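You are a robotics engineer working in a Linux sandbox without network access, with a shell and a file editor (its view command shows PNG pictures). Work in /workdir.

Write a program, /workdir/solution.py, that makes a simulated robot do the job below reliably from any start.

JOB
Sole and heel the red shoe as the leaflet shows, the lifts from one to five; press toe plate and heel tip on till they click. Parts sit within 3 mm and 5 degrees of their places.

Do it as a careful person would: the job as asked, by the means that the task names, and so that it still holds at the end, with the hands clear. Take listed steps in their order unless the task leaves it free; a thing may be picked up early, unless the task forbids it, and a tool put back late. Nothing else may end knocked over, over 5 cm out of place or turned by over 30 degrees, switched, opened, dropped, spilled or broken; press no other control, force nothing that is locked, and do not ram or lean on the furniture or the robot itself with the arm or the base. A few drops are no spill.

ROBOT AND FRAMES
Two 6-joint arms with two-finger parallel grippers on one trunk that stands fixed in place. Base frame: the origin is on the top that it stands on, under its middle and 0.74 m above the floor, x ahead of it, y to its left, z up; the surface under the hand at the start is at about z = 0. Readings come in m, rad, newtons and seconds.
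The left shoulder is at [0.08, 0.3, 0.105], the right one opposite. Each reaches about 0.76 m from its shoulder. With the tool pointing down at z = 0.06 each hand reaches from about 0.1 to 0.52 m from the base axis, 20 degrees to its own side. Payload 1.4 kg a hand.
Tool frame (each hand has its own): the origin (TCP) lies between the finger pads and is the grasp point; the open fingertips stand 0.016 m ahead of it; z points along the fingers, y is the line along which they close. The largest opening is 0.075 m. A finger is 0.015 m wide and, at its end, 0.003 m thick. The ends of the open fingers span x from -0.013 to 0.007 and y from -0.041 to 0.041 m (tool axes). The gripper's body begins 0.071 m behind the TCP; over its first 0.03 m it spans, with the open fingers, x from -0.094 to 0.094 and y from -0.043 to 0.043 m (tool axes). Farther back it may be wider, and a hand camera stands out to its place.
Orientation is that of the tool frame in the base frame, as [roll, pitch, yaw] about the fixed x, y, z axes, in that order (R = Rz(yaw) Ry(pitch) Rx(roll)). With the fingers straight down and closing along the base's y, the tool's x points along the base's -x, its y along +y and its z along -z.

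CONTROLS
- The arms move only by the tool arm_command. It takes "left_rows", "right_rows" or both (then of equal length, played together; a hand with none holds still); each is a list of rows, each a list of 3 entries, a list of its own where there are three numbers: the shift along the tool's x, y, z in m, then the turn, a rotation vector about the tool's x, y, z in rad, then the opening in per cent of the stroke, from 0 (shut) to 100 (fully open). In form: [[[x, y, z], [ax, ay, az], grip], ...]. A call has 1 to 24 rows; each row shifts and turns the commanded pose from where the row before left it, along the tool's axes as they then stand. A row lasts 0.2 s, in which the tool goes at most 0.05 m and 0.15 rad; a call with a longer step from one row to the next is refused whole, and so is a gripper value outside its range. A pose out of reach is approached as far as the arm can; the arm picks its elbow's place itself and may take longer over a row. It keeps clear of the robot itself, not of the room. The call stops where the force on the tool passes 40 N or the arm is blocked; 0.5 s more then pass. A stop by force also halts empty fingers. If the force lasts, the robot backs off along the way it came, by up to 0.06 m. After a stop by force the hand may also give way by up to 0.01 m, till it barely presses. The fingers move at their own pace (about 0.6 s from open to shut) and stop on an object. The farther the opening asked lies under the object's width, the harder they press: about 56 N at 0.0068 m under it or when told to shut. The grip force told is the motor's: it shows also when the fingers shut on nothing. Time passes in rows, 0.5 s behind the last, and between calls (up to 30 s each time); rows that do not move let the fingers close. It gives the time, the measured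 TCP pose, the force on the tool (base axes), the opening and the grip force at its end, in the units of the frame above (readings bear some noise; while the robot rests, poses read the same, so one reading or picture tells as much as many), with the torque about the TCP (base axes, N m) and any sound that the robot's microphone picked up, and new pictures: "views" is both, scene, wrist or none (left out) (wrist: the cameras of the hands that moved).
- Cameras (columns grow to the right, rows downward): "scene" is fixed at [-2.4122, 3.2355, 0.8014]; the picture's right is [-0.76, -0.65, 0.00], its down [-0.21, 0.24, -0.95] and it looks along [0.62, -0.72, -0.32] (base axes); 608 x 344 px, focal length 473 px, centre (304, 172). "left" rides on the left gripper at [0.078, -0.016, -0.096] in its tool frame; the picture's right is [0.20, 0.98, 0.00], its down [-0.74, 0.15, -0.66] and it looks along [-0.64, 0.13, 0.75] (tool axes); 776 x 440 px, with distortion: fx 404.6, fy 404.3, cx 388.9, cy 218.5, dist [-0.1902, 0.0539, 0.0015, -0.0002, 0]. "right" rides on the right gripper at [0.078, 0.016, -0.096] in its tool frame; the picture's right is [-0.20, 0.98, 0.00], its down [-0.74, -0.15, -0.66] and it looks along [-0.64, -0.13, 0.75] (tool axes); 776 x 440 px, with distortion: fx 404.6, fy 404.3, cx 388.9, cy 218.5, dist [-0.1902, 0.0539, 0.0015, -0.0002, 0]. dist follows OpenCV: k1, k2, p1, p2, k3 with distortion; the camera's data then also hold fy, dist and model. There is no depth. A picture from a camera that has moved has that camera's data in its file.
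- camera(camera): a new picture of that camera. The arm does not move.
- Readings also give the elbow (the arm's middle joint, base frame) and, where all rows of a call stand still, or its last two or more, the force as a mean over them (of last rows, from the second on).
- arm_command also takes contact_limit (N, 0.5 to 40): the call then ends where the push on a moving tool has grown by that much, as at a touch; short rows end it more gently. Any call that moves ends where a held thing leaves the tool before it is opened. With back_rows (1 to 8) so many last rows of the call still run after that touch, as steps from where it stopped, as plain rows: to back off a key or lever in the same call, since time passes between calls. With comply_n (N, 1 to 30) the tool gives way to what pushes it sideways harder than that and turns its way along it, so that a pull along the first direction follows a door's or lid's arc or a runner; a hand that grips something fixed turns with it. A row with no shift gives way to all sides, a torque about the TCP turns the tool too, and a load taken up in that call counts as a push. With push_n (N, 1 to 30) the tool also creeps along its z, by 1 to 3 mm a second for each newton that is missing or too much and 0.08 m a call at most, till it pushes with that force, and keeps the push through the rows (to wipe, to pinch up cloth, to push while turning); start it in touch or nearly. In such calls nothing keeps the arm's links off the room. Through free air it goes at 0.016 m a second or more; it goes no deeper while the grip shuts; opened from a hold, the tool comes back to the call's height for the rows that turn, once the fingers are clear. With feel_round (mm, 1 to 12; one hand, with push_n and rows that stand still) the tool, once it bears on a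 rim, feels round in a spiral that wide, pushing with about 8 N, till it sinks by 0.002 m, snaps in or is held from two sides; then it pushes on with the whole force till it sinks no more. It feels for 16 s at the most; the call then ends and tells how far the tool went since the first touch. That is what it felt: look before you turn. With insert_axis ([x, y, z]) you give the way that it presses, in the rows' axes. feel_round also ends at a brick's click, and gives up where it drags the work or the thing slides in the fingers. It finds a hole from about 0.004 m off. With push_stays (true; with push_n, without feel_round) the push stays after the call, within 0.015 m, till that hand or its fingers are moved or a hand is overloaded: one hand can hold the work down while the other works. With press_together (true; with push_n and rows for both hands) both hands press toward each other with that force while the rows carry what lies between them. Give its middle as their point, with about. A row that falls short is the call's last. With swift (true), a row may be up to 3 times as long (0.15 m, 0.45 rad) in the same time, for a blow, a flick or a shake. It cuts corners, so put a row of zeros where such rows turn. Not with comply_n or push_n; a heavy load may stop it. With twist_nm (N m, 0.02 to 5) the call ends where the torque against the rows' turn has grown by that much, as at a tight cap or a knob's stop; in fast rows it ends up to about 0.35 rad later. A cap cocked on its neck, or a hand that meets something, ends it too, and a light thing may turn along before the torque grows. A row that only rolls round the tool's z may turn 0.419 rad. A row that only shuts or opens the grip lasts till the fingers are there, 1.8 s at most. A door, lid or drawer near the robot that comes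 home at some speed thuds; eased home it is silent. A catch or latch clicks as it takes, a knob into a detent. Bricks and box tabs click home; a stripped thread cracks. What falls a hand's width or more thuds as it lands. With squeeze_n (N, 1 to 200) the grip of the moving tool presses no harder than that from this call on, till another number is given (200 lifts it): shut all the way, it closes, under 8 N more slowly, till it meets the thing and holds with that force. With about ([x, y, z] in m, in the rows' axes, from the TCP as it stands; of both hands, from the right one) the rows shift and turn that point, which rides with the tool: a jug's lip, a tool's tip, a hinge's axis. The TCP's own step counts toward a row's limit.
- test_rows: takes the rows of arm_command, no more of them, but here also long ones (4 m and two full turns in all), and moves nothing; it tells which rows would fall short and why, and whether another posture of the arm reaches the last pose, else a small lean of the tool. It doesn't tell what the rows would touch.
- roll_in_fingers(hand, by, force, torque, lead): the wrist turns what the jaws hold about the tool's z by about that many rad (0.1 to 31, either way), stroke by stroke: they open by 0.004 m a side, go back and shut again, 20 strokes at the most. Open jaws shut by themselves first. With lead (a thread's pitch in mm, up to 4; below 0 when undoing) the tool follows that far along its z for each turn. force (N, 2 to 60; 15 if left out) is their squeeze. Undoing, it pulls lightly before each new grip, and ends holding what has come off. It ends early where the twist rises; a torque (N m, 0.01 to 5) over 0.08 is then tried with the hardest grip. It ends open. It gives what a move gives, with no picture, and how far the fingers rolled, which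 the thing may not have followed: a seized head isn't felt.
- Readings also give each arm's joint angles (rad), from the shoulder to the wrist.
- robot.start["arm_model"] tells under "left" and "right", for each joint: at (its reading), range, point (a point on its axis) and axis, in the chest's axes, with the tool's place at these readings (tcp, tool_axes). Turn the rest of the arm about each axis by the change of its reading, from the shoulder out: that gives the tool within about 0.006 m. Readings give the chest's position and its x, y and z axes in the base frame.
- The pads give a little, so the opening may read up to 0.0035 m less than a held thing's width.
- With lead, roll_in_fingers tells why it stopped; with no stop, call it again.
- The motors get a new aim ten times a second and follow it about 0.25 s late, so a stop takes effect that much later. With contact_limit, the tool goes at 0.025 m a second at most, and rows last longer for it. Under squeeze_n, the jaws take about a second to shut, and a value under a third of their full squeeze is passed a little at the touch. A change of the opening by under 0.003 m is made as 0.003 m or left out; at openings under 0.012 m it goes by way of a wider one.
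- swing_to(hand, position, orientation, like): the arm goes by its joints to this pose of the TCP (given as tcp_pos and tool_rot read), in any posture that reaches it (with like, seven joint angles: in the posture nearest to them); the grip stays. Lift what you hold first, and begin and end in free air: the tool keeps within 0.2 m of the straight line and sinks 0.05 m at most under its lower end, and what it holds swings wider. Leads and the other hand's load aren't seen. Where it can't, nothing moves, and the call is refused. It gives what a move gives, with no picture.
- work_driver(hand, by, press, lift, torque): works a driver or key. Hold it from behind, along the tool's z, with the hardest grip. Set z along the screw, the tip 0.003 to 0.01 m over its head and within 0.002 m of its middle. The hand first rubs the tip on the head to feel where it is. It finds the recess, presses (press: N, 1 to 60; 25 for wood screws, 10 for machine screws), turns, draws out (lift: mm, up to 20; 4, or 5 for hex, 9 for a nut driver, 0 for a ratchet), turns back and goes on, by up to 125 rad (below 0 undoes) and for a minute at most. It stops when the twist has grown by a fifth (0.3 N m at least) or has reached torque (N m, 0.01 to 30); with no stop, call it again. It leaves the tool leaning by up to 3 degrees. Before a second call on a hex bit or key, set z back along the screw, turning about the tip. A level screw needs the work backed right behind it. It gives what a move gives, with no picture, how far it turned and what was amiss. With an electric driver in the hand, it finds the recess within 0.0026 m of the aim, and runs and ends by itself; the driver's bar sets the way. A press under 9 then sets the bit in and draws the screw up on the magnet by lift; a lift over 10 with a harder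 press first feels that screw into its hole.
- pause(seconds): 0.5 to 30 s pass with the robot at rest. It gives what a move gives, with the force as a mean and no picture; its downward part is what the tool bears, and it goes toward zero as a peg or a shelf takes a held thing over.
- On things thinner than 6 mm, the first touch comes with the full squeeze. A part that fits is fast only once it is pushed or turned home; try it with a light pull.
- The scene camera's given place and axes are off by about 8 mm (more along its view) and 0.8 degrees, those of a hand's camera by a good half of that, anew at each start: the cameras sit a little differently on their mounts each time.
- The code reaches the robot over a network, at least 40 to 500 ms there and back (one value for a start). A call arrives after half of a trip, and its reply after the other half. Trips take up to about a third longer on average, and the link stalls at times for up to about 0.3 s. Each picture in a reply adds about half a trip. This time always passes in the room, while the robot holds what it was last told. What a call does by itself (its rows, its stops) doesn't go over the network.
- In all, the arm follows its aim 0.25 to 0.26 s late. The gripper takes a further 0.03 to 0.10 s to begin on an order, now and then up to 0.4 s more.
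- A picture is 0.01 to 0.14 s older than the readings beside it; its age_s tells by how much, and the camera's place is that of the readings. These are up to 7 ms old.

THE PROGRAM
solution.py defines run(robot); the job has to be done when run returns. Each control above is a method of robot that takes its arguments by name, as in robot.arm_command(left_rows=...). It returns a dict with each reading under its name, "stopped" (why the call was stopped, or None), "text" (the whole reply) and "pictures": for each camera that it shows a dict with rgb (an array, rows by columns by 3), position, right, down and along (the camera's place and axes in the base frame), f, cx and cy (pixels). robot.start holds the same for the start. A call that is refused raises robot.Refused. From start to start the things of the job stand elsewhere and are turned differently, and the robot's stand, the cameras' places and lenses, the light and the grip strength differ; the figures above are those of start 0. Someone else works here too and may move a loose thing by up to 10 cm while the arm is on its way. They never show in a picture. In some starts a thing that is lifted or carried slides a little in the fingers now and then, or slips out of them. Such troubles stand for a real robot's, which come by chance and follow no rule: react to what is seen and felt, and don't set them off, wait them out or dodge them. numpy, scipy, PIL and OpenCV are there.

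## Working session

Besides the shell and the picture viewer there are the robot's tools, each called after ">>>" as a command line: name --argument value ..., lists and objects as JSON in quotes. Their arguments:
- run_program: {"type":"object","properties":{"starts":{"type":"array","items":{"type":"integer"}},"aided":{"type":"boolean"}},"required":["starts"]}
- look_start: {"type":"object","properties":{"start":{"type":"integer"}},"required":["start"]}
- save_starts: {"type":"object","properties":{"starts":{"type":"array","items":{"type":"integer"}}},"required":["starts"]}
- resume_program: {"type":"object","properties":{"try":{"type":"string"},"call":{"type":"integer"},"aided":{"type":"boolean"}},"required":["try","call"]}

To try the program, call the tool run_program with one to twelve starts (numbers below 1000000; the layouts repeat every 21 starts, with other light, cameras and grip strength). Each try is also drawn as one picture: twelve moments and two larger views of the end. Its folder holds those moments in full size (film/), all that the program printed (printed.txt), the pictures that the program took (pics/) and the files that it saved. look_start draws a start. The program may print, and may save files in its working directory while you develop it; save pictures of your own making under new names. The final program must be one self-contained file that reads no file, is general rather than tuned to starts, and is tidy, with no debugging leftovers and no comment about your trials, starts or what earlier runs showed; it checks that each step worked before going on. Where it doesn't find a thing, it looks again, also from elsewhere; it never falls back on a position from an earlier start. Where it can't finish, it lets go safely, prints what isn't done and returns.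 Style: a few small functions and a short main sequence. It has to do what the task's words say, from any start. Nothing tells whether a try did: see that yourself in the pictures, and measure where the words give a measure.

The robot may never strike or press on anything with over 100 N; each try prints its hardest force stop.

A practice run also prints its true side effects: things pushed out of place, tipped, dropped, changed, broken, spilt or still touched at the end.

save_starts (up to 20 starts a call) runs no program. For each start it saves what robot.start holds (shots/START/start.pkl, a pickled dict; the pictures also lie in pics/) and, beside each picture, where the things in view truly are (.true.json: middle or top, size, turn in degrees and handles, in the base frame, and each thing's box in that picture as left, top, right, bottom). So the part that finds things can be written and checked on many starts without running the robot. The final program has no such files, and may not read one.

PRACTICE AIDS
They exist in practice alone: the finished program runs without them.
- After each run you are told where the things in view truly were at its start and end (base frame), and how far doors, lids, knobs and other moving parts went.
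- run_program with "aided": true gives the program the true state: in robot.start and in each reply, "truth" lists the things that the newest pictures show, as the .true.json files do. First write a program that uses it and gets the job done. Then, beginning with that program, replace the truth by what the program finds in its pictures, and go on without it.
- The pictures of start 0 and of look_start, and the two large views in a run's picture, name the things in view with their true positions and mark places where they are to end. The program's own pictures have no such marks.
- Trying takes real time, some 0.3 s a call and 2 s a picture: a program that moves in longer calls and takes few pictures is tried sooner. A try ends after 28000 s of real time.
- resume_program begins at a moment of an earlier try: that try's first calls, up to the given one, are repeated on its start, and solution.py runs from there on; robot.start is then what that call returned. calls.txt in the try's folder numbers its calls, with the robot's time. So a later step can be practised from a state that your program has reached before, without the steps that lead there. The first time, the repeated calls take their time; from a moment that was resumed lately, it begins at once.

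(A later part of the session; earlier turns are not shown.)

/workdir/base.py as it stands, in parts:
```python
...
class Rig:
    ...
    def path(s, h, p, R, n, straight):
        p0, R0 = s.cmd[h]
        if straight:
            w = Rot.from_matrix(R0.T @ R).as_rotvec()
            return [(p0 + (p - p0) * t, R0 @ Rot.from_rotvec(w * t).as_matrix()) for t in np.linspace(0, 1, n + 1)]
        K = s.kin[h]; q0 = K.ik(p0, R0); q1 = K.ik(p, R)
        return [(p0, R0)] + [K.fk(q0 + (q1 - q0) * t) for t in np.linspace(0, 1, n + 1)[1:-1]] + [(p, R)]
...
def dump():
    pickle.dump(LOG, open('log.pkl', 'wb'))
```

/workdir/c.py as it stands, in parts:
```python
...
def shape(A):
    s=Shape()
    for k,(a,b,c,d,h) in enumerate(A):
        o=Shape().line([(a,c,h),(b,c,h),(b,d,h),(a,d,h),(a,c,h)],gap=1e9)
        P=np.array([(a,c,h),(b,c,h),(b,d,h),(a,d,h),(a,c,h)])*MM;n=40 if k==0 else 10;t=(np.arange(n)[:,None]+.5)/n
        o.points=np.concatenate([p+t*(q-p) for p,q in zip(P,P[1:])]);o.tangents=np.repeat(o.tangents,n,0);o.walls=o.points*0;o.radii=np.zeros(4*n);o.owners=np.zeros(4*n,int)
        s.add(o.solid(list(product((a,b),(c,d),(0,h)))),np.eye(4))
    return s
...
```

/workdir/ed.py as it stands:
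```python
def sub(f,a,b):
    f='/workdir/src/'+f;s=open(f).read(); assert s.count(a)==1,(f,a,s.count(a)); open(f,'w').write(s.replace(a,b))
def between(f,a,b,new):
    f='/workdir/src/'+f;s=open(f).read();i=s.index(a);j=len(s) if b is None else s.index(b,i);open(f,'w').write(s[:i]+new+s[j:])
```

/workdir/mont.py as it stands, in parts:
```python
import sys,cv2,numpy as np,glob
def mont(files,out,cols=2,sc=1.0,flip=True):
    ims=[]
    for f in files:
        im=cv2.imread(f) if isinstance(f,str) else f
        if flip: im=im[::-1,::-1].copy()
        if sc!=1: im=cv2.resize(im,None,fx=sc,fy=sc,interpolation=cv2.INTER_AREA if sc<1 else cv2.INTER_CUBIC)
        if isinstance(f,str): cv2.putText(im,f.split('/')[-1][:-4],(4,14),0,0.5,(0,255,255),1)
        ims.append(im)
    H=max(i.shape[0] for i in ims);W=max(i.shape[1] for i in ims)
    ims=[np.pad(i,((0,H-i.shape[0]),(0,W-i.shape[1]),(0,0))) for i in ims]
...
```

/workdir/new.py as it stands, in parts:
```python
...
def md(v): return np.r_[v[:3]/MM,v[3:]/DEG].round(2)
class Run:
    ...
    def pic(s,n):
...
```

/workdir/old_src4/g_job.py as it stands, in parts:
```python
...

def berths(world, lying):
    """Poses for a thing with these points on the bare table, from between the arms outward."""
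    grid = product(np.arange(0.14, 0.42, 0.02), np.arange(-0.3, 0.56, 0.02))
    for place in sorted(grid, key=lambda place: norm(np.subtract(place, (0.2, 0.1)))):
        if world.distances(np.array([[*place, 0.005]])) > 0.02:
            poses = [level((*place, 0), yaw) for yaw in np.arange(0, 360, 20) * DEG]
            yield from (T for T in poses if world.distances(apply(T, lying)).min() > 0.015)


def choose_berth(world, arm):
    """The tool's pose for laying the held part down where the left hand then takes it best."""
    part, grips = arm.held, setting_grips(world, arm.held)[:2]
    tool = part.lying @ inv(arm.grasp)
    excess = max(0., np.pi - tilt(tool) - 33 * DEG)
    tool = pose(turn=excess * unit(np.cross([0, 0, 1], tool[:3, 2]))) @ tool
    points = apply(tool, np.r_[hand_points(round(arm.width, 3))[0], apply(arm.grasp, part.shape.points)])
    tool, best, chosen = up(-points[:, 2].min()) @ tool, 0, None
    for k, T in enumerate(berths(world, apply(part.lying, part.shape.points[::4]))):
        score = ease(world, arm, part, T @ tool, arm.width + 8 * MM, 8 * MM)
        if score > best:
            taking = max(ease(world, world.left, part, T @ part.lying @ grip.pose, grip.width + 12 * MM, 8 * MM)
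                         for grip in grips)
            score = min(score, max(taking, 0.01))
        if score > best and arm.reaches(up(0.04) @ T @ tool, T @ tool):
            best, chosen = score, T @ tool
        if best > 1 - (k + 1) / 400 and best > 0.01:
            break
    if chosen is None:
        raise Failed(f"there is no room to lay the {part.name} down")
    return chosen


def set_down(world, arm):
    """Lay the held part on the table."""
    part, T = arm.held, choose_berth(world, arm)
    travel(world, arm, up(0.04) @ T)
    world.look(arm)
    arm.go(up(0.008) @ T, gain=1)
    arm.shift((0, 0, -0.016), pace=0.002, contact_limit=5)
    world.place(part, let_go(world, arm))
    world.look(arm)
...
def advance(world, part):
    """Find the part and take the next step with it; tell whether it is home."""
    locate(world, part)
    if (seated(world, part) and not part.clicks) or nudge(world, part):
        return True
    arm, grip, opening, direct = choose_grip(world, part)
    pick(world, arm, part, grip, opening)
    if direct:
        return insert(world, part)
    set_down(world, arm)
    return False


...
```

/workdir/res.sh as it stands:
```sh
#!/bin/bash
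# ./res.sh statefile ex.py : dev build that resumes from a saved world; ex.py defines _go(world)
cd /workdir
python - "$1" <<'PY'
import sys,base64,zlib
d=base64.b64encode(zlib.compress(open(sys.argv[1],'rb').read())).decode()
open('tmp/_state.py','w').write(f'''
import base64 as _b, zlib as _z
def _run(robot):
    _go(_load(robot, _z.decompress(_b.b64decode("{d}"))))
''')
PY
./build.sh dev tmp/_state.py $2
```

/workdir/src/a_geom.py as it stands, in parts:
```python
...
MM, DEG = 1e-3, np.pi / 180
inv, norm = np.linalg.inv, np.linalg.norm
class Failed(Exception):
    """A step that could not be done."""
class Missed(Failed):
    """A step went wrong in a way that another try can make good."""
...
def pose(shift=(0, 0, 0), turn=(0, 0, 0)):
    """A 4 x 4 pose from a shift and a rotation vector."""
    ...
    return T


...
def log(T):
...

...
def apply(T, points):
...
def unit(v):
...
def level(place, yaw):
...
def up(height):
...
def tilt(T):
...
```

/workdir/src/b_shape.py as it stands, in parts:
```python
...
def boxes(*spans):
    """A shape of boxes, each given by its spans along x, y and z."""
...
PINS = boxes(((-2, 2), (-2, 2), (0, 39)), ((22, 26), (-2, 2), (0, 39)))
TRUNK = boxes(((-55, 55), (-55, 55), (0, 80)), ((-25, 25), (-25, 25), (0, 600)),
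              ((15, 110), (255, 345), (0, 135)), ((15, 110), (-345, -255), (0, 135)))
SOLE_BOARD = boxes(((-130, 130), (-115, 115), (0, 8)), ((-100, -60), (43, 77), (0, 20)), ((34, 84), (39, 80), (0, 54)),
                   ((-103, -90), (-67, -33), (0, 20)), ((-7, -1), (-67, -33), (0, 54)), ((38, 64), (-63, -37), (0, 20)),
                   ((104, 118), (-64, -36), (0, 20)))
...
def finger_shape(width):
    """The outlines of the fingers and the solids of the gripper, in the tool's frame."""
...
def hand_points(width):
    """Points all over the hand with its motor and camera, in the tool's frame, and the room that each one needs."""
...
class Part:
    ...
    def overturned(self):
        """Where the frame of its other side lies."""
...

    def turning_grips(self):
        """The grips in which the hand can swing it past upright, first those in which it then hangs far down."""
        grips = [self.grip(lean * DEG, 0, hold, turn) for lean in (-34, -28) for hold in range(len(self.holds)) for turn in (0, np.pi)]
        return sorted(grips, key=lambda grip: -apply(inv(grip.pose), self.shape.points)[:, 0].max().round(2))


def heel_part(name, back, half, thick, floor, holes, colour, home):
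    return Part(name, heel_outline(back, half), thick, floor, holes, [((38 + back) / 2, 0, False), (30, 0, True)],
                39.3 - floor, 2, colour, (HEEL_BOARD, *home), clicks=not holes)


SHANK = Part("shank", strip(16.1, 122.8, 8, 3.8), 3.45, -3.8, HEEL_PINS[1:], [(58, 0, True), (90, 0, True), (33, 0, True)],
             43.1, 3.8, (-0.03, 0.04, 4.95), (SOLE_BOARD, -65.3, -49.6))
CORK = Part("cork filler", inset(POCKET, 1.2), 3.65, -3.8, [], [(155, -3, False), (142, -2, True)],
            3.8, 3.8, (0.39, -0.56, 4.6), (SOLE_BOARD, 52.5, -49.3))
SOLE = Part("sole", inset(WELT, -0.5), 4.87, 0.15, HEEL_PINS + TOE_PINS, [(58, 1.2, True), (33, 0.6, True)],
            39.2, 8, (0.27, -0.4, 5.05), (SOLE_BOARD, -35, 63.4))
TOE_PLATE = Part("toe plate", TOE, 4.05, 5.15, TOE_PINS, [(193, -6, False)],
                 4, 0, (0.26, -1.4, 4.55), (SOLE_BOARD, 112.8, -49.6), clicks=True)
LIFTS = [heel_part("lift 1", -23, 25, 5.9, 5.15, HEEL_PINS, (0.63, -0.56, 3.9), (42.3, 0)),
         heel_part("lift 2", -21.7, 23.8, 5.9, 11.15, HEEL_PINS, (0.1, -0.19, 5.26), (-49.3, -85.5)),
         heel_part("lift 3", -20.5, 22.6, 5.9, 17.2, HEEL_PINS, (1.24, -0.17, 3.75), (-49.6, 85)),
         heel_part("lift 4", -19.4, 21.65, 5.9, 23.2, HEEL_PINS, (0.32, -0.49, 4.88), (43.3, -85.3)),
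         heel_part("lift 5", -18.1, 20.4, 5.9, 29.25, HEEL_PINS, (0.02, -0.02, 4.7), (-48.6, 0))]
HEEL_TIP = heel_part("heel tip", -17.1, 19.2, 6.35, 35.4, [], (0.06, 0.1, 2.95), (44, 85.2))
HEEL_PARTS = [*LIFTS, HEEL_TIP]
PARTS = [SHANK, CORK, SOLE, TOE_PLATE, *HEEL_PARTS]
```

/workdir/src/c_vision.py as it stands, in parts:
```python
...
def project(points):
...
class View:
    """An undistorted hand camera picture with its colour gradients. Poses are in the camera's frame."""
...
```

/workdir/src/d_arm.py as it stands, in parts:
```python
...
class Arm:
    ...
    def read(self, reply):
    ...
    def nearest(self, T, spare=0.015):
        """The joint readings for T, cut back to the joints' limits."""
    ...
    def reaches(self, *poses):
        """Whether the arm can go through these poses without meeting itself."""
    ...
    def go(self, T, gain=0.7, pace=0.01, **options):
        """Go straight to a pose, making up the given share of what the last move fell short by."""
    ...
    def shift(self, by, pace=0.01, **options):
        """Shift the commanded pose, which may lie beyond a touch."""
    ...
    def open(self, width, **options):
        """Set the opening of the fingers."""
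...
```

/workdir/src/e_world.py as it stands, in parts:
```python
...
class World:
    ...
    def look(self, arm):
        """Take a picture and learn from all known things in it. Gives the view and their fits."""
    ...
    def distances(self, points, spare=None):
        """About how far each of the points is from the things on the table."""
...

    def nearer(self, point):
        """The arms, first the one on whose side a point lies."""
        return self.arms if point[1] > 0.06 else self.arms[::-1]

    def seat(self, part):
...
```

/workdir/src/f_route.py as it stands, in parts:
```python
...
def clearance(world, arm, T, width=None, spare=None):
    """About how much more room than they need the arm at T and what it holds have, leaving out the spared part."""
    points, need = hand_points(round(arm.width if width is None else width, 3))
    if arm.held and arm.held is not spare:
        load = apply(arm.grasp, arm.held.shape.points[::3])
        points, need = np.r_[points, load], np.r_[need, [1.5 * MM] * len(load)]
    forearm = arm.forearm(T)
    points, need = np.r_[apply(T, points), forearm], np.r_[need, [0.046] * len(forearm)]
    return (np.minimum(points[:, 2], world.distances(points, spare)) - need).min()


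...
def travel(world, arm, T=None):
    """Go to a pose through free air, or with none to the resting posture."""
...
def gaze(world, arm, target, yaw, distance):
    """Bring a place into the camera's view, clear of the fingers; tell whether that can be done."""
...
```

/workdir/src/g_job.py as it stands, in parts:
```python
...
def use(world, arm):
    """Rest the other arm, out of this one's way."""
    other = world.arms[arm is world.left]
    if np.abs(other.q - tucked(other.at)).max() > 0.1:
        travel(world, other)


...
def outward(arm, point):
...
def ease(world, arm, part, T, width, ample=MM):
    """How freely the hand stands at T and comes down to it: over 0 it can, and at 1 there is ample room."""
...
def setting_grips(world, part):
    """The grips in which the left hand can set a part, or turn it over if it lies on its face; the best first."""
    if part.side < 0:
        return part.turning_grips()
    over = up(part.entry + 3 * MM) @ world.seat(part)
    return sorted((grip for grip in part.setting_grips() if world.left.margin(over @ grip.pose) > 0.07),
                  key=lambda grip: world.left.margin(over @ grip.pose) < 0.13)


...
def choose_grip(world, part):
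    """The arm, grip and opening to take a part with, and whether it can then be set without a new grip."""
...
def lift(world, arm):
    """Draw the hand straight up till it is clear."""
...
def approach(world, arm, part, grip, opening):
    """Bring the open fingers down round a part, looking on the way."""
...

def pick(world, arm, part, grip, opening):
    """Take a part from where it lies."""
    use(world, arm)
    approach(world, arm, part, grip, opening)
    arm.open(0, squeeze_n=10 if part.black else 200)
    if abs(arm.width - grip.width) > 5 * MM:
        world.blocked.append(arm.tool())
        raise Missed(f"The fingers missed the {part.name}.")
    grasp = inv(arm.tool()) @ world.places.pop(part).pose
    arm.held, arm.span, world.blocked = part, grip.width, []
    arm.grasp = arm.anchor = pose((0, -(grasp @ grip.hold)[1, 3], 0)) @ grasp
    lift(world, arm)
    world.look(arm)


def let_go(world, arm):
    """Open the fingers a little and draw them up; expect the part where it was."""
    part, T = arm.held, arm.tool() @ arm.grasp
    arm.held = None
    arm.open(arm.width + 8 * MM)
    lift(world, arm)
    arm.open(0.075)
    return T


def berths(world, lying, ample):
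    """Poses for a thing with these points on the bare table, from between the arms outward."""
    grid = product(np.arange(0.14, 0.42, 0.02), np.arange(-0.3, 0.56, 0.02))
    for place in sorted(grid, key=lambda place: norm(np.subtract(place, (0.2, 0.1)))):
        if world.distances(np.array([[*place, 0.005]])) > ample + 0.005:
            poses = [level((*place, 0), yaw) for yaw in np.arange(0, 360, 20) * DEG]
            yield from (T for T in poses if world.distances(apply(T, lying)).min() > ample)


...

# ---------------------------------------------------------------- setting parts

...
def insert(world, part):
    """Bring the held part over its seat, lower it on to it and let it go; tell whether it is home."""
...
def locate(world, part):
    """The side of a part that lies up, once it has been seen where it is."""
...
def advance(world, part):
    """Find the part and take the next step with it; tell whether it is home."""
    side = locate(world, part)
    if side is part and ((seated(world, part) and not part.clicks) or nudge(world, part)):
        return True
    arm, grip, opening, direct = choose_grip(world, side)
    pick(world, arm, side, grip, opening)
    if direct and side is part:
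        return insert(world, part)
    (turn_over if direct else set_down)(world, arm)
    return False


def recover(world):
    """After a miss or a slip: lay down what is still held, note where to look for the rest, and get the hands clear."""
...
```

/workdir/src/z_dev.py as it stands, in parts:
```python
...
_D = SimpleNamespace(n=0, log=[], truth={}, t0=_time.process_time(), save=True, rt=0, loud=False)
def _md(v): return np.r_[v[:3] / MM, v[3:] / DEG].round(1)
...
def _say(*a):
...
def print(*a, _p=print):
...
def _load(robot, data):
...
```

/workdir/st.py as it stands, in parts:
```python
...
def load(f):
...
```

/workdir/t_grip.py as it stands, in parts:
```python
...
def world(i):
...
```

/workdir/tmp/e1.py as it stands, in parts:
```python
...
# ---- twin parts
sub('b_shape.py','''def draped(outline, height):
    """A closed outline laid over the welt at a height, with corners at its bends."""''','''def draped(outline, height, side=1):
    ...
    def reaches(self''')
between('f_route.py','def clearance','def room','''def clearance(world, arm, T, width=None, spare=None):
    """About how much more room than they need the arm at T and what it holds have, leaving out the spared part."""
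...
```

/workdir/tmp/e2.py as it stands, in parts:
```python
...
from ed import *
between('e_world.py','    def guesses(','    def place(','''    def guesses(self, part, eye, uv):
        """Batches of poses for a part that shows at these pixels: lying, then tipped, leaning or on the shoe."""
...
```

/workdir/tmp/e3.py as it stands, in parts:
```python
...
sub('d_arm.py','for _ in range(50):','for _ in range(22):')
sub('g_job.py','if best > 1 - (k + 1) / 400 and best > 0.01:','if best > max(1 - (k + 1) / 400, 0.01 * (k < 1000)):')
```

View /workdir/runs/027_start30/film/03_241s.png

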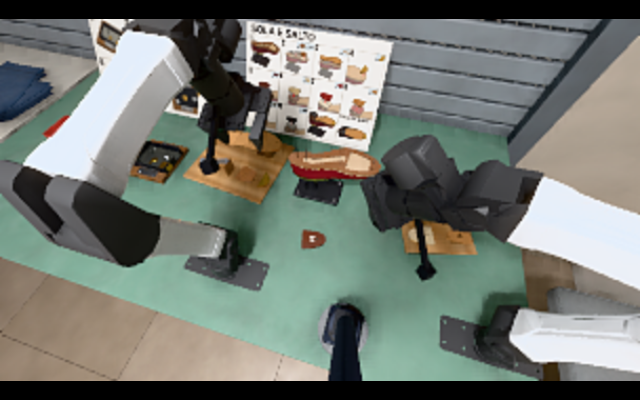

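```bash
cd /workdir && cat > tmp/e4.py <<'E'
import sys; sys.path.insert(0,'/workdir')
from ed import *
between('b_shape.py','TRUNK = ','SOLE_BOARD =','''TRUNK = boxes(((-55, 55), (-55, 55), (0, 80)), ((-25, 25), (-25, 25), (0, 600)),
              *[((60 - x, 60 + x), (side - y, side + y), (0, z))
                for side in (-300, 300) for x, y, z in [(48, 45, 135), (38, 100, 15)]])
''')
between('b_shape.py','''
    def turning_grips''','''

def heel_part''','')
sub('b_shape.py','[(58, 1.2, True), (33, 0.6, True)]','[(58, 1.2, True), (33, 0.6, True), (86, 0, True)]')
sub('b_shape.py','[(193, -6, False)],','[(193, -6, False), (184, -5, True)],')
sub('f_route.py','np.r_[need, [0.046] * len(forearm)]','np.r_[need, np.linspace(0.04, 0.058, len(forearm))]')
sub('g_job.py','''or turn it over if it lies on its face; the best first."""
    if part.side < 0:
        return part.turning_grips()
''','''the best first."""
''')
sub('g_job.py','''    if part.side < 0:
        yield from ((arm, [grip], True) for grip, arm in product(part.turning_grips(), arms))
    elif arms[0] is world.left:''','''    if arms[0] is world.left and part.side > 0:''')
between('g_job.py','def berths','# ---------------------------------------------------------------- setting parts','''def berths(world, lying):
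    """Poses for a thing with these points on the bare table, from between the arms outward."""
    grid = product(np.arange(0.14, 0.42, 0.02), np.arange(-0.22, 0.56, 0.02))
    for place in sorted(grid, key=lambda place: norm(np.subtract(place, (0.2, 0.1)))):
        if world.distances(np.array([[*place, 0.005]])) > 0.02:
            poses = [level((*place, 0), yaw) for yaw in np.arange(0, 360, 20) * DEG]
            yield from (T for T in poses if world.distances(apply(T, lying)).min() > 0.015)


def choose_berth(world, arm):
    """The tool's pose for laying the held part down where the left hand then takes it best."""
    part, grips = arm.held, (setting_grips(world, arm.held) or arm.held.setting_grips())[:2]
    tool = part.lying @ inv(arm.grasp)
    excess = max(0., np.pi - tilt(tool) - 33 * DEG)
    tool = pose(turn=excess * unit(np.cross([0, 0, 1], tool[:3, 2]))) @ tool
    points = apply(tool, np.r_[hand_points(round(arm.width, 3))[0], apply(arm.grasp, part.shape.points)])
    tool, best, chosen = up(-points[:, 2].min()) @ tool, 0, None
    for k, T in enumerate(berths(world, apply(part.lying, part.shape.points[::4]))):
        score = ease(world, arm, part, T @ tool, arm.width + 8 * MM, 8 * MM)
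        if score > best:
            taking = max(ease(world, world.left, part, T @ part.lying @ grip.pose, grip.width + 12 * MM, 8 * MM)
                         for grip in grips)
            score = min(score, max(taking, 0.01))
        if score > best and arm.reaches(up(0.04) @ T @ tool, T @ tool):
            best, chosen = score, T @ tool
        if best > max(1 - (k + 1) / 400, 0.01 * (k < 1000)):
            break
    if chosen is None:
        raise Failed(f"there is no room to lay the {part.name} down")
    return chosen


def set_down(world, arm):
    """Lay the held part on the table."""
    use(world, arm)
    part, T = arm.held, choose_berth(world, arm)
    travel(world, arm, up(0.04) @ T)
    world.look(arm)
    arm.go(up(0.008) @ T, gain=1)
    arm.shift((0, 0, -0.016), pace=0.002, contact_limit=5)
    world.place(part, let_go(world, arm))
    world.look(arm)


def choose_meeting(world, giver, taker):
    """The giver's pose for holding its part up between the arms, and the taker's grip on the part's other side."""
    part, tool = giver.held.other, inv(giver.grasp @ giver.held.overturned())
    grips = [part.grip(lean * DEG, 0, hold, turn) for lean, hold, turn in product((5, 20), range(len(part.holds)), (0, np.pi))]
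    grips = [grip for grip in grips if finger_shape(giver.width).distances(
        apply(inv(tool) @ up(-0.004) @ grip.pose, hand_points(round(grip.width, 3))[0])).min() > 0.005]
    places = [level((0.25, 0, 0.28), yaw * DEG) @ pose(turn=(-np.sign(taker.points[0, 1]) * np.pi / 2, 0, 0))
              @ pose(turn=(0, 0, roll * DEG)) for yaw, roll in product((0, -20, 20), range(0, 360, 20))]
    places = [T for T in places if giver.margin(T @ tool) > 0.1 and clearance(world, giver, T @ tool) > 0.01]
    choices = [(min(giver.margin(T @ tool), taker.margin(T @ grip.pose), taker.margin(T @ up(0.06) @ grip.pose)), T, grip)
               for T, grip in product(places, grips) if clearance(world, taker, T @ grip.pose) > 0.01]
    margin, T, grip = max(choices, key=lambda choice: choice[0], default=(0, None, None))
    if margin < 0.1:
        raise Missed(f"The hands cannot pass the {part.name} in this grip.")
    return T @ tool, grip


def turn_over(world, giver):
    """Pass the held part to the other hand, which takes it from its other side. Gives that arm."""
    taker, part = world.other(giver), giver.held.other
    T, grip = choose_meeting(world, giver, taker)
    travel(world, giver, T)
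    world.place(part, giver.tool() @ giver.grasp @ giver.held.overturned(), 3, 2)
    mark = world.places[part]
    away = 0.06 * mark.pose[:3, 2]
    try:
        travel(world, taker, pose(away) @ mark.pose @ grip.pose)
        for height in 0.025, 0.008, -0.002, -0.002:
            world.look(taker)
            taker.go(mark.pose @ up(height) @ grip.pose, contact_limit=10)
    finally:
        del world.places[part]
    if not shut(taker, part, mark.pose, grip):
        taker.open(0.075)
        taker.shift(away)
        raise Missed(f"The fingers missed the {part.name}.")
    giver.held = None
    giver.open(0.075)
    giver.shift(-away)
    taker.shift(away)
    return taker


''')
between('g_job.py','def pick','def let_go','''def shut(arm, part, T, grip):
    """Shut the fingers on a part at T; tell whether they hold it."""
    arm.open(0, squeeze_n=10 if part.black else 200)
    if abs(arm.width - grip.width) < 5 * MM:
        grasp = inv(arm.tool()) @ T
        arm.held, arm.span = part, grip.width
        arm.grasp = arm.anchor = pose((0, -(grasp @ grip.hold)[1, 3], 0)) @ grasp
    return arm.held is part


def pick(world, arm, part, grip, opening):
    """Take a part from where it lies."""
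    use(world, arm)
    approach(world, arm, part, grip, opening)
    if not shut(arm, part, world.places[part].pose, grip):
        world.blocked.append(arm.tool())
        raise Missed(f"The fingers missed the {part.name}.")
    world.blocked = []
    del world.places[part]
    lift(world, arm)
    world.look(arm)


''')
sub('g_job.py','other = world.arms[arm is world.left]','other = world.other(arm)')
sub('e_world.py','''    def nearer(self''','''    def other(self, arm):
        return self.arms[arm is self.left]

    def nearer(self''')
sub('g_job.py','''    if direct and side is part:
        return insert(world, part)
    (turn_over if direct else set_down)(world, arm)
''','''    if direct:
        return insert(world, part)
    set_down(world, arm if side is part else turn_over(world, arm))
''')
E
python tmp/e4.py && cat > t_flip.py <<'E'
from new import *
exec(open('src/z_dev.py').read())
_D.save=False
import sys
class R:
    def test_rows(s,**k): return {'text':''}
for f in sys.argv[1:]:
    w=_load(R(),open(f,'rb').read());_D.world=w
    print(f,w.shoe.pose[:3,3])
    for p in (LIFTS[0],TOE_PLATE,CORK,SHANK,SOLE):
        for arm,h,lean in product(w.arms,range(len(p.holds)),(15,-25)):
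            g=p.other.grip(lean*DEG,0,h,0)
            arm.held,arm.grasp,arm.width=p.other,inv(g.pose),g.width
            t=time.time();tk=w.other(arm)
            try:
                T,grip=choose_meeting(w,arm,tk);q=arm.nearest(T);T2=T@arm.grasp@p.other.overturned()@grip.pose
                print(p.name,arm.hand,h,lean,'q',q.round(1),tk.nearest(T2).round(1),'hold',md(log(grip.hold))[[0,5]],'w',round(grip.width,3),round(arm.margin(T),2),round(tk.margin(T2),2),round(time.time()-t,1),'s')
            except Failed as e: print(p.name,arm.hand,h,lean,e,round(time.time()-t,1))
            arm.held=None
E
OMP_NUM_THREADS=1 timeout 500 python -u t_flip.py runs/022_start31/state_111_fit_part.pkl
```

```text
runs/022_start31/state_111_fit_part.pkl [0.29 0.21 0.12]
lift 1 left 0 15 q [ 0.5 -0.1  2.3 -0.8  0.3  1.6] [ 0.8 -0.7  2.5 -0.3  1.2 -0.2] hold [ 22.5 180. ] w 0.05 0.29 0.6 1.7 s
lift 1 left 0 -25 q [ 0.7 -0.3  1.8  0.7  0.7 -0.5] [ 0.6 -0.6  2.6 -0.4  1.   1.5] hold [ 22.5 180. ] w 0.05 0.7 0.45 0.8 s
lift 1 left 1 15 q [ 0.5 -0.2  2.4 -0.6  0.3  1.6] [ 0.8 -0.7  2.5 -0.4  1.1  0. ] hold [ 0.15 90.  ] w 0.061 0.3 0.52 1.6 s
lift 1 left 1 -25 q [ 0.7 -0.5  2.6 -0.4  0.8 -1.5] [ 0.8 -0.7  2.5 -0.4  1.1  0. ] hold [ 0.15 90.  ] w 0.061 0.5 0.52 2.0 s
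lift 1 right 0 15 q [ 0.5 -0.2  2.3 -0.4  0.4  1.6] [ 0.7 -0.6  2.6 -0.5  1.1  0.3] hold [ 22.5 180. ] w 0.05 0.36 0.45 1.9 s
lift 1 right 0 -25 q [ 0.6 -0.   1.5  1.2  0.5 -1.1] [ 0.6 -0.6  2.6 -0.4  0.5 -1.5] hold [ 22.5 180. ] w 0.05 0.33 0.48 0.8 s
lift 1 right 1 15 q [ 0.5 -0.3  2.4 -0.6  0.4  1.5] [ 0.7 -0.7  2.5 -0.4  1.1  0.1] hold [ 0.15 90.  ] w 0.061 0.37 0.54 2.2 s
lift 1 right 1 -25 q [ 0.7 -0.6  2.4 -0.1  0.8 -1.4] [ 0.7 -0.6  2.5 -0.4  1.   0.4] hold [ 0.15 90.  ] w 0.061 0.63 0.54 1.7 s
toe plate left 0 15 q [ 0.4 -0.1  2.3 -0.8  0.3  1.6] [ 0.8 -0.7  2.6 -0.4  1.1 -0.2] hold [ -9. 180.] w 0.054 0.28 0.48 1.4 s
toe plate left 0 -25 The hands cannot pass the toe plate in this grip. 0.3
toe plate left 1 15 q [ 0.5 -0.4  2.6 -1.1  0.3 -0.4] [ 0.6 -0.4  2.7 -1.1  0.8  1. ] hold [ 0.03 90.  ] w 0.024 0.3 0.38 1.6 s
toe plate left 1 -25 q [ 0.7 -0.6  2.4  0.1  0.8 -1.4] [ 0.7 -0.7  2.5 -0.4  1.1  0.4] hold [ 0.03 90.  ] w 0.024 0.68 0.52 1.7 s
toe plate right 0 15 q [ 0.5 -0.2  2.4 -0.8  0.4  1.5] [ 0.8 -0.7  2.5 -0.3  1.1 -0.1] hold [ -9. 180.] w 0.054 0.35 0.57 2.0 s
toe plate right 0 -25 The hands cannot pass the toe plate in this grip. 0.3
toe plate right 1 15 q [ 0.5 -0.4  2.6 -1.2  0.6  0.2] [ 0.5 -0.5  2.6 -0.6  0.8  1.5] hold [ 0.03 90.  ] w 0.024 0.36 0.48 2.0 s
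toe plate right 1 -25 q [ 0.8 -0.7  2.4  0.   0.8 -1.4] [ 0.7 -0.6  2.5 -0.4  1.   0.4] hold [ 0.03 90.  ] w 0.024 0.64 0.54 1.7 s
cork filler left 0 15 q [ 0.4 -0.1  2.3 -0.8  0.3  1.6] [ 0.8 -0.7  2.6 -0.4  1.1 -0.2] hold [-13. 180.] w 0.053 0.28 0.46 1.5 s
cork filler left 0 -25 q [ 0.7 -0.6  2.5 -0.2  0.8 -1.5] [ 0.7 -0.7  2.5 -0.3  1.1  0.2] hold [-13. 180.] w 0.053 0.56 0.57 1.9 s
cork filler left 1 15 q [ 0.5 -0.4  2.6 -1.1  0.3 -0.4] [ 0.5 -0.4  2.7 -1.1  0.8  1. ] hold [ 0.12 90.  ] w 0.05 0.31 0.38 2.0 s
cork filler left 1 -25 q [ 0.7 -0.7  2.4  0.1  0.8 -1.4] [ 0.7 -0.7  2.5 -0.4  1.1  0.4] hold [ 0.12 90.  ] w 0.05 0.68 0.52 1.9 s
cork filler right 0 15 q [ 0.5 -0.2  2.4 -0.8  0.4  1.5] [ 0.8 -0.7  2.5 -0.3  1.1 -0.1] hold [-13. 180.] w 0.053 0.35 0.58 2.0 s
cork filler right 0 -25 q [ 0.7 -0.3  1.8  0.7  0.8 -0.5] [ 0.6 -0.5  2.6 -0.4  0.9  1.6] hold [-13. 180.] w 0.053 0.76 0.45 1.8 s
cork filler right 1 15 q [ 0.5 -0.4  2.6 -1.2  0.6  0.2] [ 0.5 -0.5  2.6 -0.6  0.8  1.5] hold [ 0.12 90.  ] w 0.05 0.38 0.48 2.1 s
cork filler right 1 -25 q [ 0.8 -0.7  2.4  0.   0.8 -1.4] [ 0.7 -0.6  2.5 -0.4  1.   0.4] hold [ 0.12 90.  ] w 0.05 0.64 0.54 1.7 s
shank left 0 15 q [ 0.5 -0.4  2.5 -0.5  0.7  1.6] [ 0.5 -0.4  2.5 -0.5  0.9  1.5] hold [-25. 180.] w 0.016 0.45 0.52 2.6 s
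shank left 0 -25 q [ 1.1 -0.7  2.6 -0.3  1.5 -1.5] [ 0.4 -0.4  2.5 -0.5  0.8  1.5] hold [ 32. 180.] w 0.016 0.43 0.52 1.8 s
shank left 1 15 q [ 0.6 -0.5  2.6 -0.5  0.9  1.6] [ 0.5 -0.4  2.5 -0.5  0.9  1.5] hold [-25. 180.] w 0.016 0.45 0.52 2.4 s
shank left 1 -25 The hands cannot pass the shank in this grip. 0.3
shank left 2 15 q [ 0.4 -0.3  2.5 -0.5  0.7  1.6] [ 0.6 -0.5  2.6 -0.5  0.9  1.5] hold [  0. 180.] w 0.016 0.46 0.48 4.0 s
shank left 2 -25 q [ 0.6 -0.3  1.8  0.8  0.6 -1.1] [ 0.8 -0.7  2.6 -0.3  1.2 -0.5] hold [  0. 180.] w 0.016 0.54 0.49 3.5 s
shank right 0 15 q [ 0.5 -0.5  2.6 -0.7  0.8  1.3] [ 0.5 -0.4  2.5 -0.7  0.8  1.4] hold [-25. 180.] w 0.016 0.49 0.55 3.3 s
shank right 0 -25 q [ 0.7 -0.7  2.6 -0.4  0.8 -1.6] [ 0.4 -0.5  2.6 -0.4  0.8  1.6] hold [ 32. 180.] w 0.016 0.43 0.46 1.7 s
shank right 1 15 q [ 0.7 -0.6  2.6 -0.5  1.   1.5] [ 0.5 -0.4  2.5 -0.5  0.8  1.6] hold [-25. 180.] w 0.016 0.48 0.45 3.7 s
shank right 1 -25 The hands cannot pass the shank in this grip. 0.4
shank right 2 15 q [ 0.5 -0.4  2.5 -0.5  0.7  1.5] [ 0.5 -0.5  2.5 -0.5  0.8  1.6] hold [  0. 180.] w 0.016 0.52 0.45 3.9 s
shank right 2 -25 q [ 0.6 -0.4  1.8  0.8  0.6 -1.2] [ 0.8 -0.7  2.5 -0.3  1.1 -0.5] hold [  0. 180.] w 0.016 0.6 0.51 2.7 s
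sole left 0 15 q [ 0.5 -0.4  2.5 -0.5  0.7  1.6] [ 0.5 -0.4  2.5 -0.5  0.9  1.5] hold [-25. 180.] w 0.052 0.45 0.52 2.3 s
sole left 0 -25 q [ 1.1 -0.7  2.6 -0.3  1.5 -1.5] [ 0.4 -0.5  2.5 -0.5  0.8  1.5] hold [ 28. 180.] w 0.065 0.43 0.52 1.8 s
sole left 1 15 q [ 0.4 -0.3  2.4 -0.5  0.7  1.6] [ 0.6 -0.5  2.6 -0.5  0.9  1.5] hold [  0. 180.] w 0.053 0.46 0.48 4.0 s
sole left 1 -25 q [ 0.6 -0.3  1.8  0.8  0.6 -1.1] [ 0.8 -0.7  2.6 -0.3  1.2 -0.5] hold [  0. 180.] w 0.053 0.55 0.49 3.1 s
sole left 2 15 q [ 0.6 -0.5  2.5 -0.5  0.9  1.6] [ 0.5 -0.4  2.5 -0.5  0.9  1.5] hold [-25. 180.] w 0.052 0.45 0.52 2.1 s
sole left 2 -25 The hands cannot pass the sole in this grip. 0.4
sole right 0 15 q [ 0.5 -0.5  2.6 -0.7  0.8  1.3] [ 0.5 -0.4  2.5 -0.7  0.8  1.4] hold [-25. 180.] w 0.052 0.49 0.55 2.8 s
sole right 0 -25 q [ 1.1 -0.7  2.6 -0.3  1.6 -1.6] [ 0.4 -0.4  2.5 -0.5  0.7  1.6] hold [ 28. 180.] w 0.065 0.42 0.46 1.3 s
sole right 1 15 q [ 0.5 -0.4  2.5 -0.5  0.7  1.5] [ 0.5 -0.5  2.5 -0.5  0.8  1.6] hold [  0. 180.] w 0.053 0.52 0.45 3.3 s
sole right 1 -25 q [ 0.7 -0.6  2.1  0.5  0.7 -1.3] [ 0.9 -0.7  2.6 -0.3  1.1 -0.8] hold [  0. 180.] w 0.053 0.71 0.49 2.1 s
sole right 2 15 q [ 0.7 -0.5  2.6 -0.5  0.9  1.5] [ 0.5 -0.4  2.5 -0.5  0.8  1.6] hold [-25. 180.] w 0.052 0.48 0.45 2.3 s
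sole right 2 -25 The hands cannot pass the sole in this grip. 0.4
```

```bash
cd /workdir && python - <<'E'
import sys; sys.path.insert(0,'/workdir')
from ed import *
sub('b_shape.py','(184, -5, True)','(182, -5, True)')
E
cat > ex9.py <<'E'

def _true_side(part):
    x = _D.truth.get(part if part.side > 0 else part.other)
    return None if x is None else -1 if (x.get('tilt') or 0) > 90 else 1
View.markings = lambda s, part, T: float(_true_side(part) == part.side)
_shut=shut
def shut(arm,part,T,grip):
    r=_shut(arm,part,T,grip);_say('  shut',r,arm.width,round(grip.width,4),'F',arm.force,'off',_md(log(inv(T@grip.pose)@arm.tool())));return r
def _go(world):
    _D.loud=False;_D.world=world;rec=[]
    for part,n in _ORDER:
        flips=0
        for k in range(5):
            try:
                side=locate(world,part)
                mark=world.places[side];arm=world.nearer(mark.pose[:3,3])[0]
                print(part.name,'side',side.side,'truth',[v for k,v in _D.truth.get(part,{}).items() if k in('centre','tilt')],'at',_md(log(mark.pose))[:3])
                for turn,dist in (0,.17),(45,.17):
                    if gaze(world,arm,mark.pose[:3,3],outward(arm,mark.pose[:3,3])+turn*DEG,dist):
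                        v,fits=world.look(arm)
                        if mark in fits: rec.append((_D.n,PARTS.index(part),side.side,_true_side(part),fits[mark].pose,arm.width,arm.mount))
                _pickle.dump(rec,open('sides.pkl','wb'))
                if flips==n: break
                arm, grip, opening, direct = choose_grip(world, side)
                pick(world, arm, side, grip, opening)
                set_down(world,turn_over(world,arm));flips+=1
            except Missed as e:
                print(e);recover(world)
            except Failed as e:
                print('FAILED',e);recover(world);break
_ORDER=[(LIFTS[3],2),(HEEL_TIP,2),(TOE_PLATE,2),(CORK,2),(SHANK,2),(SOLE,2)]
E
./res.sh runs/022_start25/state_30_fit_part.pkl ex9.py
```

```text
1691 lines
```

>>> resume_program --try "022_start25" --call 30 --aided true

```text
start 25: the program ran to its end; ended at 1160 s after 731 calls; force stops 0; side effects: none; picture: runs/028_start25/film.png
truly, at the start (base frame, m): cork filler middle [0.255, 0.349, 0.022], turned -99.0 degrees; leather sole middle [0.37, 0.385, 0.04], turned -99.0 degrees; heel lift middle [0.362, -0.167, 0.023], turned -91.0 degrees; heel lift middle [0.279, -0.073, 0.023], turned -91.0 degrees; heel lift middle [0.449, -0.078, 0.023], turned -91.0 degrees; heel lift middle [0.276, -0.166, 0.023], turned -91.0 degrees; heel lift middle [0.364, -0.077, 0.023], turned -91.0 degrees; toe plate middle [0.245, 0.289, 0.022], turned -99.0 degrees; rubber heel tip middle [0.446, -0.171, 0.023], turned -91.0 degrees; parts board middle [0.311, 0.394, 0.027], turned -99.0 degrees; parts board middle [0.362, -0.125, 0.01], turned -91.0 degrees; leaflet middle [0.621, 0.104, 0.133], turned -92.0 degrees
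truly, at the end (base frame, m): shank middle [0.146, 0.016, 0.007], turned 99.0 degrees; cork filler middle [0.21, 0.201, 0.002], turned -80.0 degrees; leather sole middle [0.12, 0.522, 0.009], turned -140.0 degrees; heel lift middle [0.362, -0.166, 0.023], turned -91.0 degrees; heel lift middle [0.279, -0.073, 0.023], turned -91.0 degrees; heel lift middle [0.449, -0.078, 0.023], turned -91.0 degrees; heel lift middle [0.188, 0.102, 0.003], turned 140.0 degrees; heel lift middle [0.364, -0.077, 0.023], turned -91.0 degrees; toe plate middle [0.149, 0.143, 0.002], turned 140.0 degrees; rubber heel tip middle [0.207, 0.039, 0.003], turned -122.0 degrees; parts board middle [0.311, 0.394, 0.027], turned -99.0 degrees; parts board middle [0.362, -0.125, 0.01], turned -91.0 degrees; lock cover middle [0.305, 0.82, 0.012], turned -90.0 degrees; knurled nut middle [0.215, 0.85, 0.007], turned -180.0 degrees
lift 4 side 1 truth [[0.276, -0.166, 0.023], 0] at [ 270.  -167.4   20.4]
lift 4 side -1 truth [[0.191, 0.102, 0.003], 180] at [180.8 100.1   1.8]
lift 4 side 1 truth [[0.188, 0.102, 0.003], 0] at [178.7  99.3   1.5]
heel tip side 1 truth [[0.446, -0.171, 0.023], 0] at [ 440.1 -171.6   20.4]
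heel tip side -1 truth [[0.206, 0.041, 0.003], 180] at [198.6  39.2   0.9]
heel tip side 1 truth [[0.207, 0.039, 0.003], 0] at [199.4  37.3   1.1]
toe plate side 1 truth [[0.245, 0.289, 0.022], 0] at [236.1 288.8  20.3]
The right arm did not get through.
toe plate side -1 truth [[0.227, 0.141, 0.002], 180] at [219.9 140.2   1.6]
toe plate side 1 truth [[0.147, 0.142, 0.002], 0] at [139.5 140.9   1.6]
toe plate side -1 truth [[0.149, 0.143, 0.002], 180] at [140.7 140.4   2. ]
cork filler side 1 truth [[0.255, 0.349, 0.022], 0] at [244.8 347.8  21.9]
cork filler side -1 truth [[0.168, -0.017, 0.002], 180] at [160.5 -19.6   1.9]
cork filler side 1 truth [[0.21, 0.201, 0.002], 0] at [200.8 199.    2.5]
shank side 1 truth [[0.27, 0.454, 0.039], 0] at [263.  464.   29.3]
shank side -1 truth [[0.145, 0.008, 0.003], 161] at [139.7  18.7   9.6]
shank side 1 truth [[0.146, 0.016, 0.007], 23] at [140.8  -0.4   3.4]
sole side 1 truth [[0.37, 0.385, 0.04], 0] at [369.7 417.1  29.2]
The sole slipped from the fingers.
sole side 1 truth [[0.37, 0.377, 0.04], 0] at [370.2 409.6  28.8]
sole side -1 truth [[0.185, -0.153, 0.014], 166] at [ 180.  -120.    15.3]
sole side 1 truth [[0.12, 0.522, 0.009], 12] at [139.7 541.1   6.5]
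cpu 203
```

```bash
cd /workdir && grep -A12 "turn_over" runs/028_start25/log.txt | grep "turn_over\|shut\|!!\|held\|>>>>" | cut -c1-220; grep "!!" runs/028_start25/log.txt | cut -c1-260
```

```text
[26 76s] turn_over right
[37 95s]   shut True 0.0413 0.0432 F [-1.3  0.3 -1. ] off [-1.4  1.4  2.1 -0.2 -0.2  0.2]
[48 112s]   held 0.82/1.0 moved [ 0.3 -0.1 -0.1 -0.1  0.1 -0. ] w 0.0413
[50 116s]    !! stopped in row 5 (left hand): the force on the tool changed by as much as w []
[74 139s] turn_over left
[86 165s]   shut True 0.0419 0.0432 F [1.1 1.6 2.8] off [-1.3 -0.5  2.8 -0.  -0.4 -0.3]
[98 184s]   held 0.84/1.0 moved [-0.  -0.1 -0.1 -0.1 -0.   0.5] w 0.0419
[100 188s]    !! stopped in row 5 (right hand): the force on the tool changed by as much as  []
[136 233s] turn_over right
[148 256s]   shut True 0.0371 0.0382 F [0.3 0.1 0.1] off [-2.   1.4  3.  -0.2 -0.1  0.1]
[157 274s]   held 0.91/0.7 moved [-1.4 -0.2 -1.7  1.4  3.  -1. ] w 0.0359
[159 277s]    !! stopped in row 5 (left hand): the force on the tool changed by as much as w []
[190 309s] turn_over right
[202 335s]   shut True 0.037 0.0382 F [-1.1 -0.7  0.5] off [-1.3  0.8  1.8 -0.2 -0.4  0.1]
[211 353s]   held 0.92/0.8 moved [  3.5   0.7  -5.5  -1.5 -12.7  -1.3] w 0.0368
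[247 403s] turn_over left
[259 425s]   shut True 0.0526 0.0537 F [-0.9 -0.3 -0.3] off [-0.2  0.7  2.6  0.  -0.  -0.2]
[267 442s]    !! None ['right hand out of reach, approached as far as the arm can: row 24 (row 24: the arm would meet the other arm; short by 0.027 m and 0.035 rad)']
[268 448s]    !! None ['right hand out of reach, approached as far as the arm can: row 24 (row 24: the arm would meet the other arm; short by 0.028 m and 0.052 rad)']
>>>> The right arm did not get through.
[312 492s] turn_over left
[324 514s]   shut True 0.0526 0.0537 F [-0.1  0.1 -0.3] off [-0.1 -0.7  1.8  0.1 -0.1 -0.3]
[337 533s]   held 0.85/1.2 moved [ 0.3 -0.1  0.3 -0.1  0.  -0. ] w 0.0526
[339 536s]    !! stopped in row 4 (right hand): the force on the tool changed by as much as  []
[365 570s] turn_over left
[377 592s]   shut True 0.0526 0.0537 F [-0.2  1.   0.5] off [-2.1 -0.1  2.5  0.1 -0.3 -0.3]
[390 615s]    !! stopped in row 5 (right hand): the force on the tool changed by as much as  []
[422 656s] turn_over left
[434 680s]   shut True 0.0523 0.0528 F [ 0.8 -0.1  0.5] off [-0.3 -0.4  2.7  0.1 -0.1 -0.2]
[436 683s]    !! None ['left hand out of reach, approached as far as the arm can: row 6 (row 6: joint 4 at its end (1 is at the shoulder); short by 0.008 m and 0.0 rad)']
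[443 700s]   held 0.91/1.1 moved [ 0.3  0.  -0.   0.1  0.1  0.1] w 0.0523
[445 704s]    !! stopped in row 5 (right hand): the force on the tool changed by as much as  []
[470 734s] turn_over right
[482 757s]   shut True 0.0514 0.0528 F [-2.5 -0.8 -0.3] off [-1.4  1.   2.8 -0.1 -0.2  0.2]
[493 778s]    !! stopped in row 5 (left hand): the force on the tool changed by as much as w []
[523 811s] turn_over left
[535 837s]   shut True 0.0148 0.016 F [-0.5 -0.1  1.1] off [-1.1 -1.1  2.4  0.2 -0.2 -0.2]
[542 864s]   held 0.78/0.6 moved [ 0.1  0.1 -0.1  0.  -0.1  0.3] w 0.0148
[544 868s]    !! stopped in row 5 (right hand): the force on the tool changed by as much as  []
[568 890s] turn_over right
[580 915s]   shut True 0.015 0.016 F [ 3.1 -1.3  0.6] off [ 0.2 -0.7  2.   0.  -0.4  0.2]
[588 935s]   held 0.70/0.8 moved [ 0.  -0.5  0.1  0.1  0.1 -0.3] w 0.015
[590 938s]    !! stopped in row 4 (left hand): the force on the tool changed by as much as w []
[622 978s] turn_over left
[623 985s]    !! stopped in row 1 (left hand): the held thing left the tool; the commanded p []
>>>> The sole slipped from the fingers.
>>>> sole side 1 truth [[0.37, 0.377, 0.04], 0] at [370.2 409.6  28.8]
[647 1021s] turn_over left
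[659 1049s]   shut True 0.0506 0.0524 F [-0.4  1.4  2.1] off [-0.2 -0.5  2.3  0.3 -0.1  0.1]
[666 1069s]   held 0.93/0.4 moved [ 0.3  0.3  0.1  0.2 -0.3  0.1] w 0.0506
[668 1073s]    !! stopped in row 6 (right hand): the force on the tool changed by as much as  []
[698 1098s] turn_over right
[710 1125s]   shut True 0.0505 0.0524 F [ 0.4  0.7 -0.1] off [ 0.2  0.7  2.5  0.1 -0.2  0.1]
[719 1145s]   held 0.93/0.5 moved [-0.1 -0.3  0.5 -0.1  0.2  0. ] w 0.0505
[721 1148s]    !! stopped in row 5 (left hand): the force on the tool changed by as much as w []
[50 116s]    !! stopped in row 5 (left hand): the force on the tool changed by as much as w []
[100 188s]    !! stopped in row 5 (right hand): the force on the tool changed by as much as  []
[159 277s]    !! stopped in row 5 (left hand): the force on the tool changed by as much as w []
[213 356s]    !! stopped in row 5 (left hand): the force on the tool changed by as much as w []
[267 442s]    !! None ['right hand out of reach, approached as far as the arm can: row 24 (row 24: the arm would meet the other arm; short by 0.027 m and 0.035 rad)']
[268 448s]    !! None ['right hand out of reach, approached as far as the arm can: row 24 (row 24: the arm would meet the other arm; short by 0.028 m and 0.052 rad)']
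[285 462s]    !! stopped in row 5 (right hand): the force on the tool changed by as much as  []
[339 536s]    !! stopped in row 4 (right hand): the force on the tool changed by as much as  []
[390 615s]    !! stopped in row 5 (right hand): the force on the tool changed by as much as  []
[436 683s]    !! None ['left hand out of reach, approached as far as the arm can: row 6 (row 6: joint 4 at its end (1 is at the shoulder); short by 0.008 m and 0.0 rad)']
[445 704s]    !! stopped in row 5 (right hand): the force on the tool changed by as much as  []
[493 778s]    !! stopped in row 5 (left hand): the force on the tool changed by as much as w []
[544 868s]    !! stopped in row 5 (right hand): the force on the tool changed by as much as  []
[590 938s]    !! stopped in row 4 (left hand): the force on the tool changed by as much as w []
[623 985s]    !! stopped in row 1 (left hand): the held thing left the tool; the commanded p []
[668 1073s]    !! stopped in row 6 (right hand): the force on the tool changed by as much as  []
[721 1148s]    !! stopped in row 5 (left hand): the force on the tool changed by as much as w []
```

View /workdir/runs/028_start25/film.png

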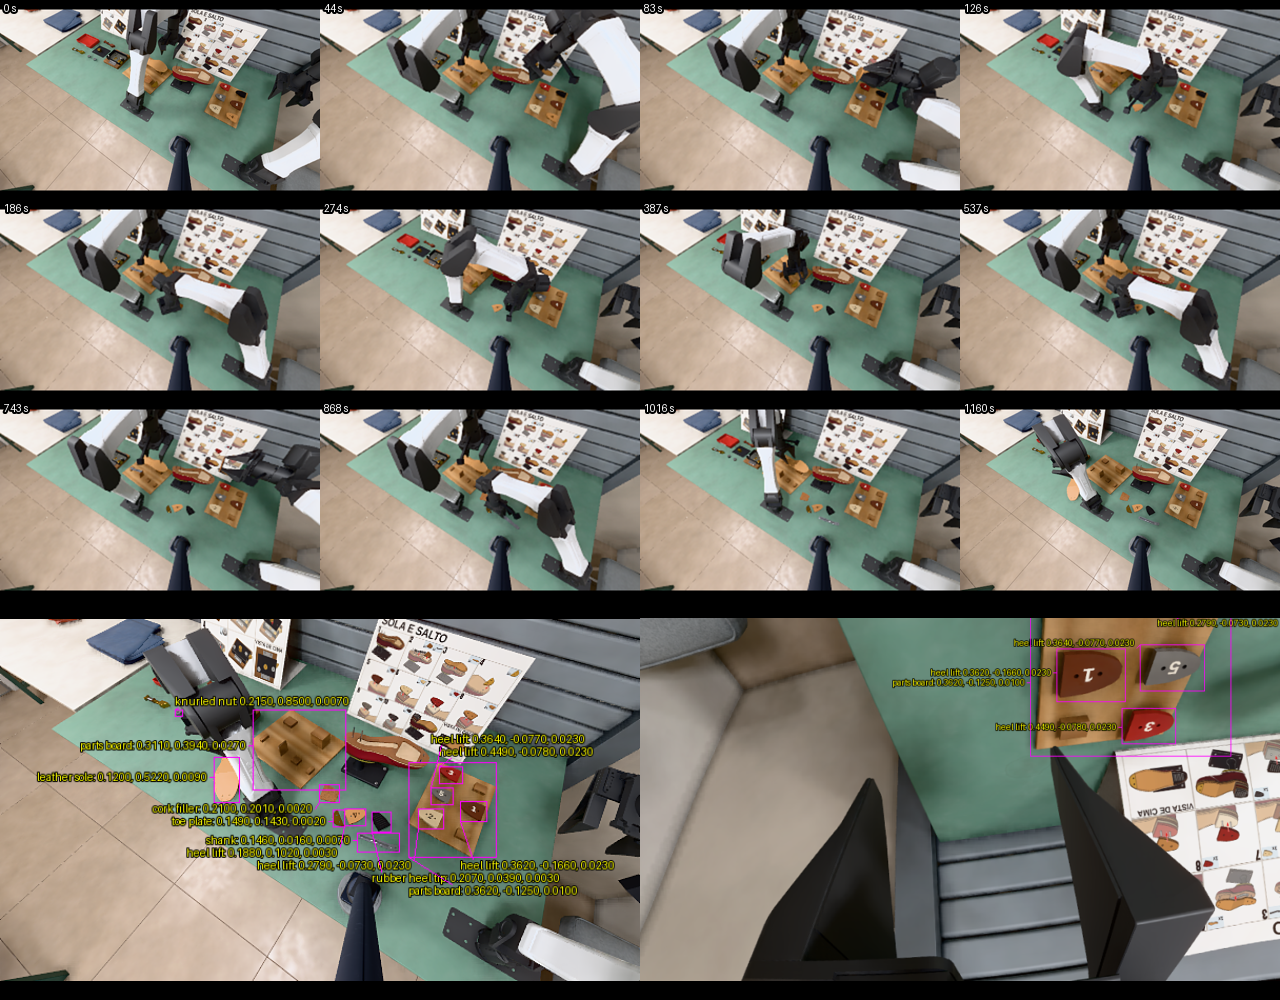

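```bash
cd /workdir && cat > t_side.py <<'E'
from new import *
ims=[]
def face(view,part,T,sc=4):
    xs,ys=np.meshgrid(np.arange(-25,41,1/sc),np.arange(-26,26,1/sc))
    P=np.stack([xs*MM-part.seat[0,3],ys*MM,np.full_like(xs,part.thick)],-1)
    uv=project(apply(T,P)).astype(np.float32)
    return cv2.remap(view.rgb,uv,None,cv2.INTER_CUBIC)
for name in ('027_start30','028_start25'):
    r=Run(name)
    for n,k,side,true,T,w,mount in pickle.load(open(r.dir+'/sides.pkl','rb')):
        p=PARTS[k]
        if p in HEEL_PARTS:
            v=View(r.pic(n));im=face(v,p,T,2).clip(0,255)
            if p.black: im=(im*3).clip(0,255)
            im=im.astype(np.uint8)[:,:,::-1].copy();cv2.putText(im,f'{n} {true} {norm(T[:3,3]):.2f}',(2,12),0,.4,(0,255,255));ims.append(im)
print(len(ims))
while len(ims)%10: ims.append(ims[0]*0)
cv2.imwrite('tmp/s.png',np.vstack([np.hstack(ims[i:i+10]) for i in range(0,len(ims),10)]))
E
OMP_NUM_THREADS=1 python t_side.py
```

```text
61
```

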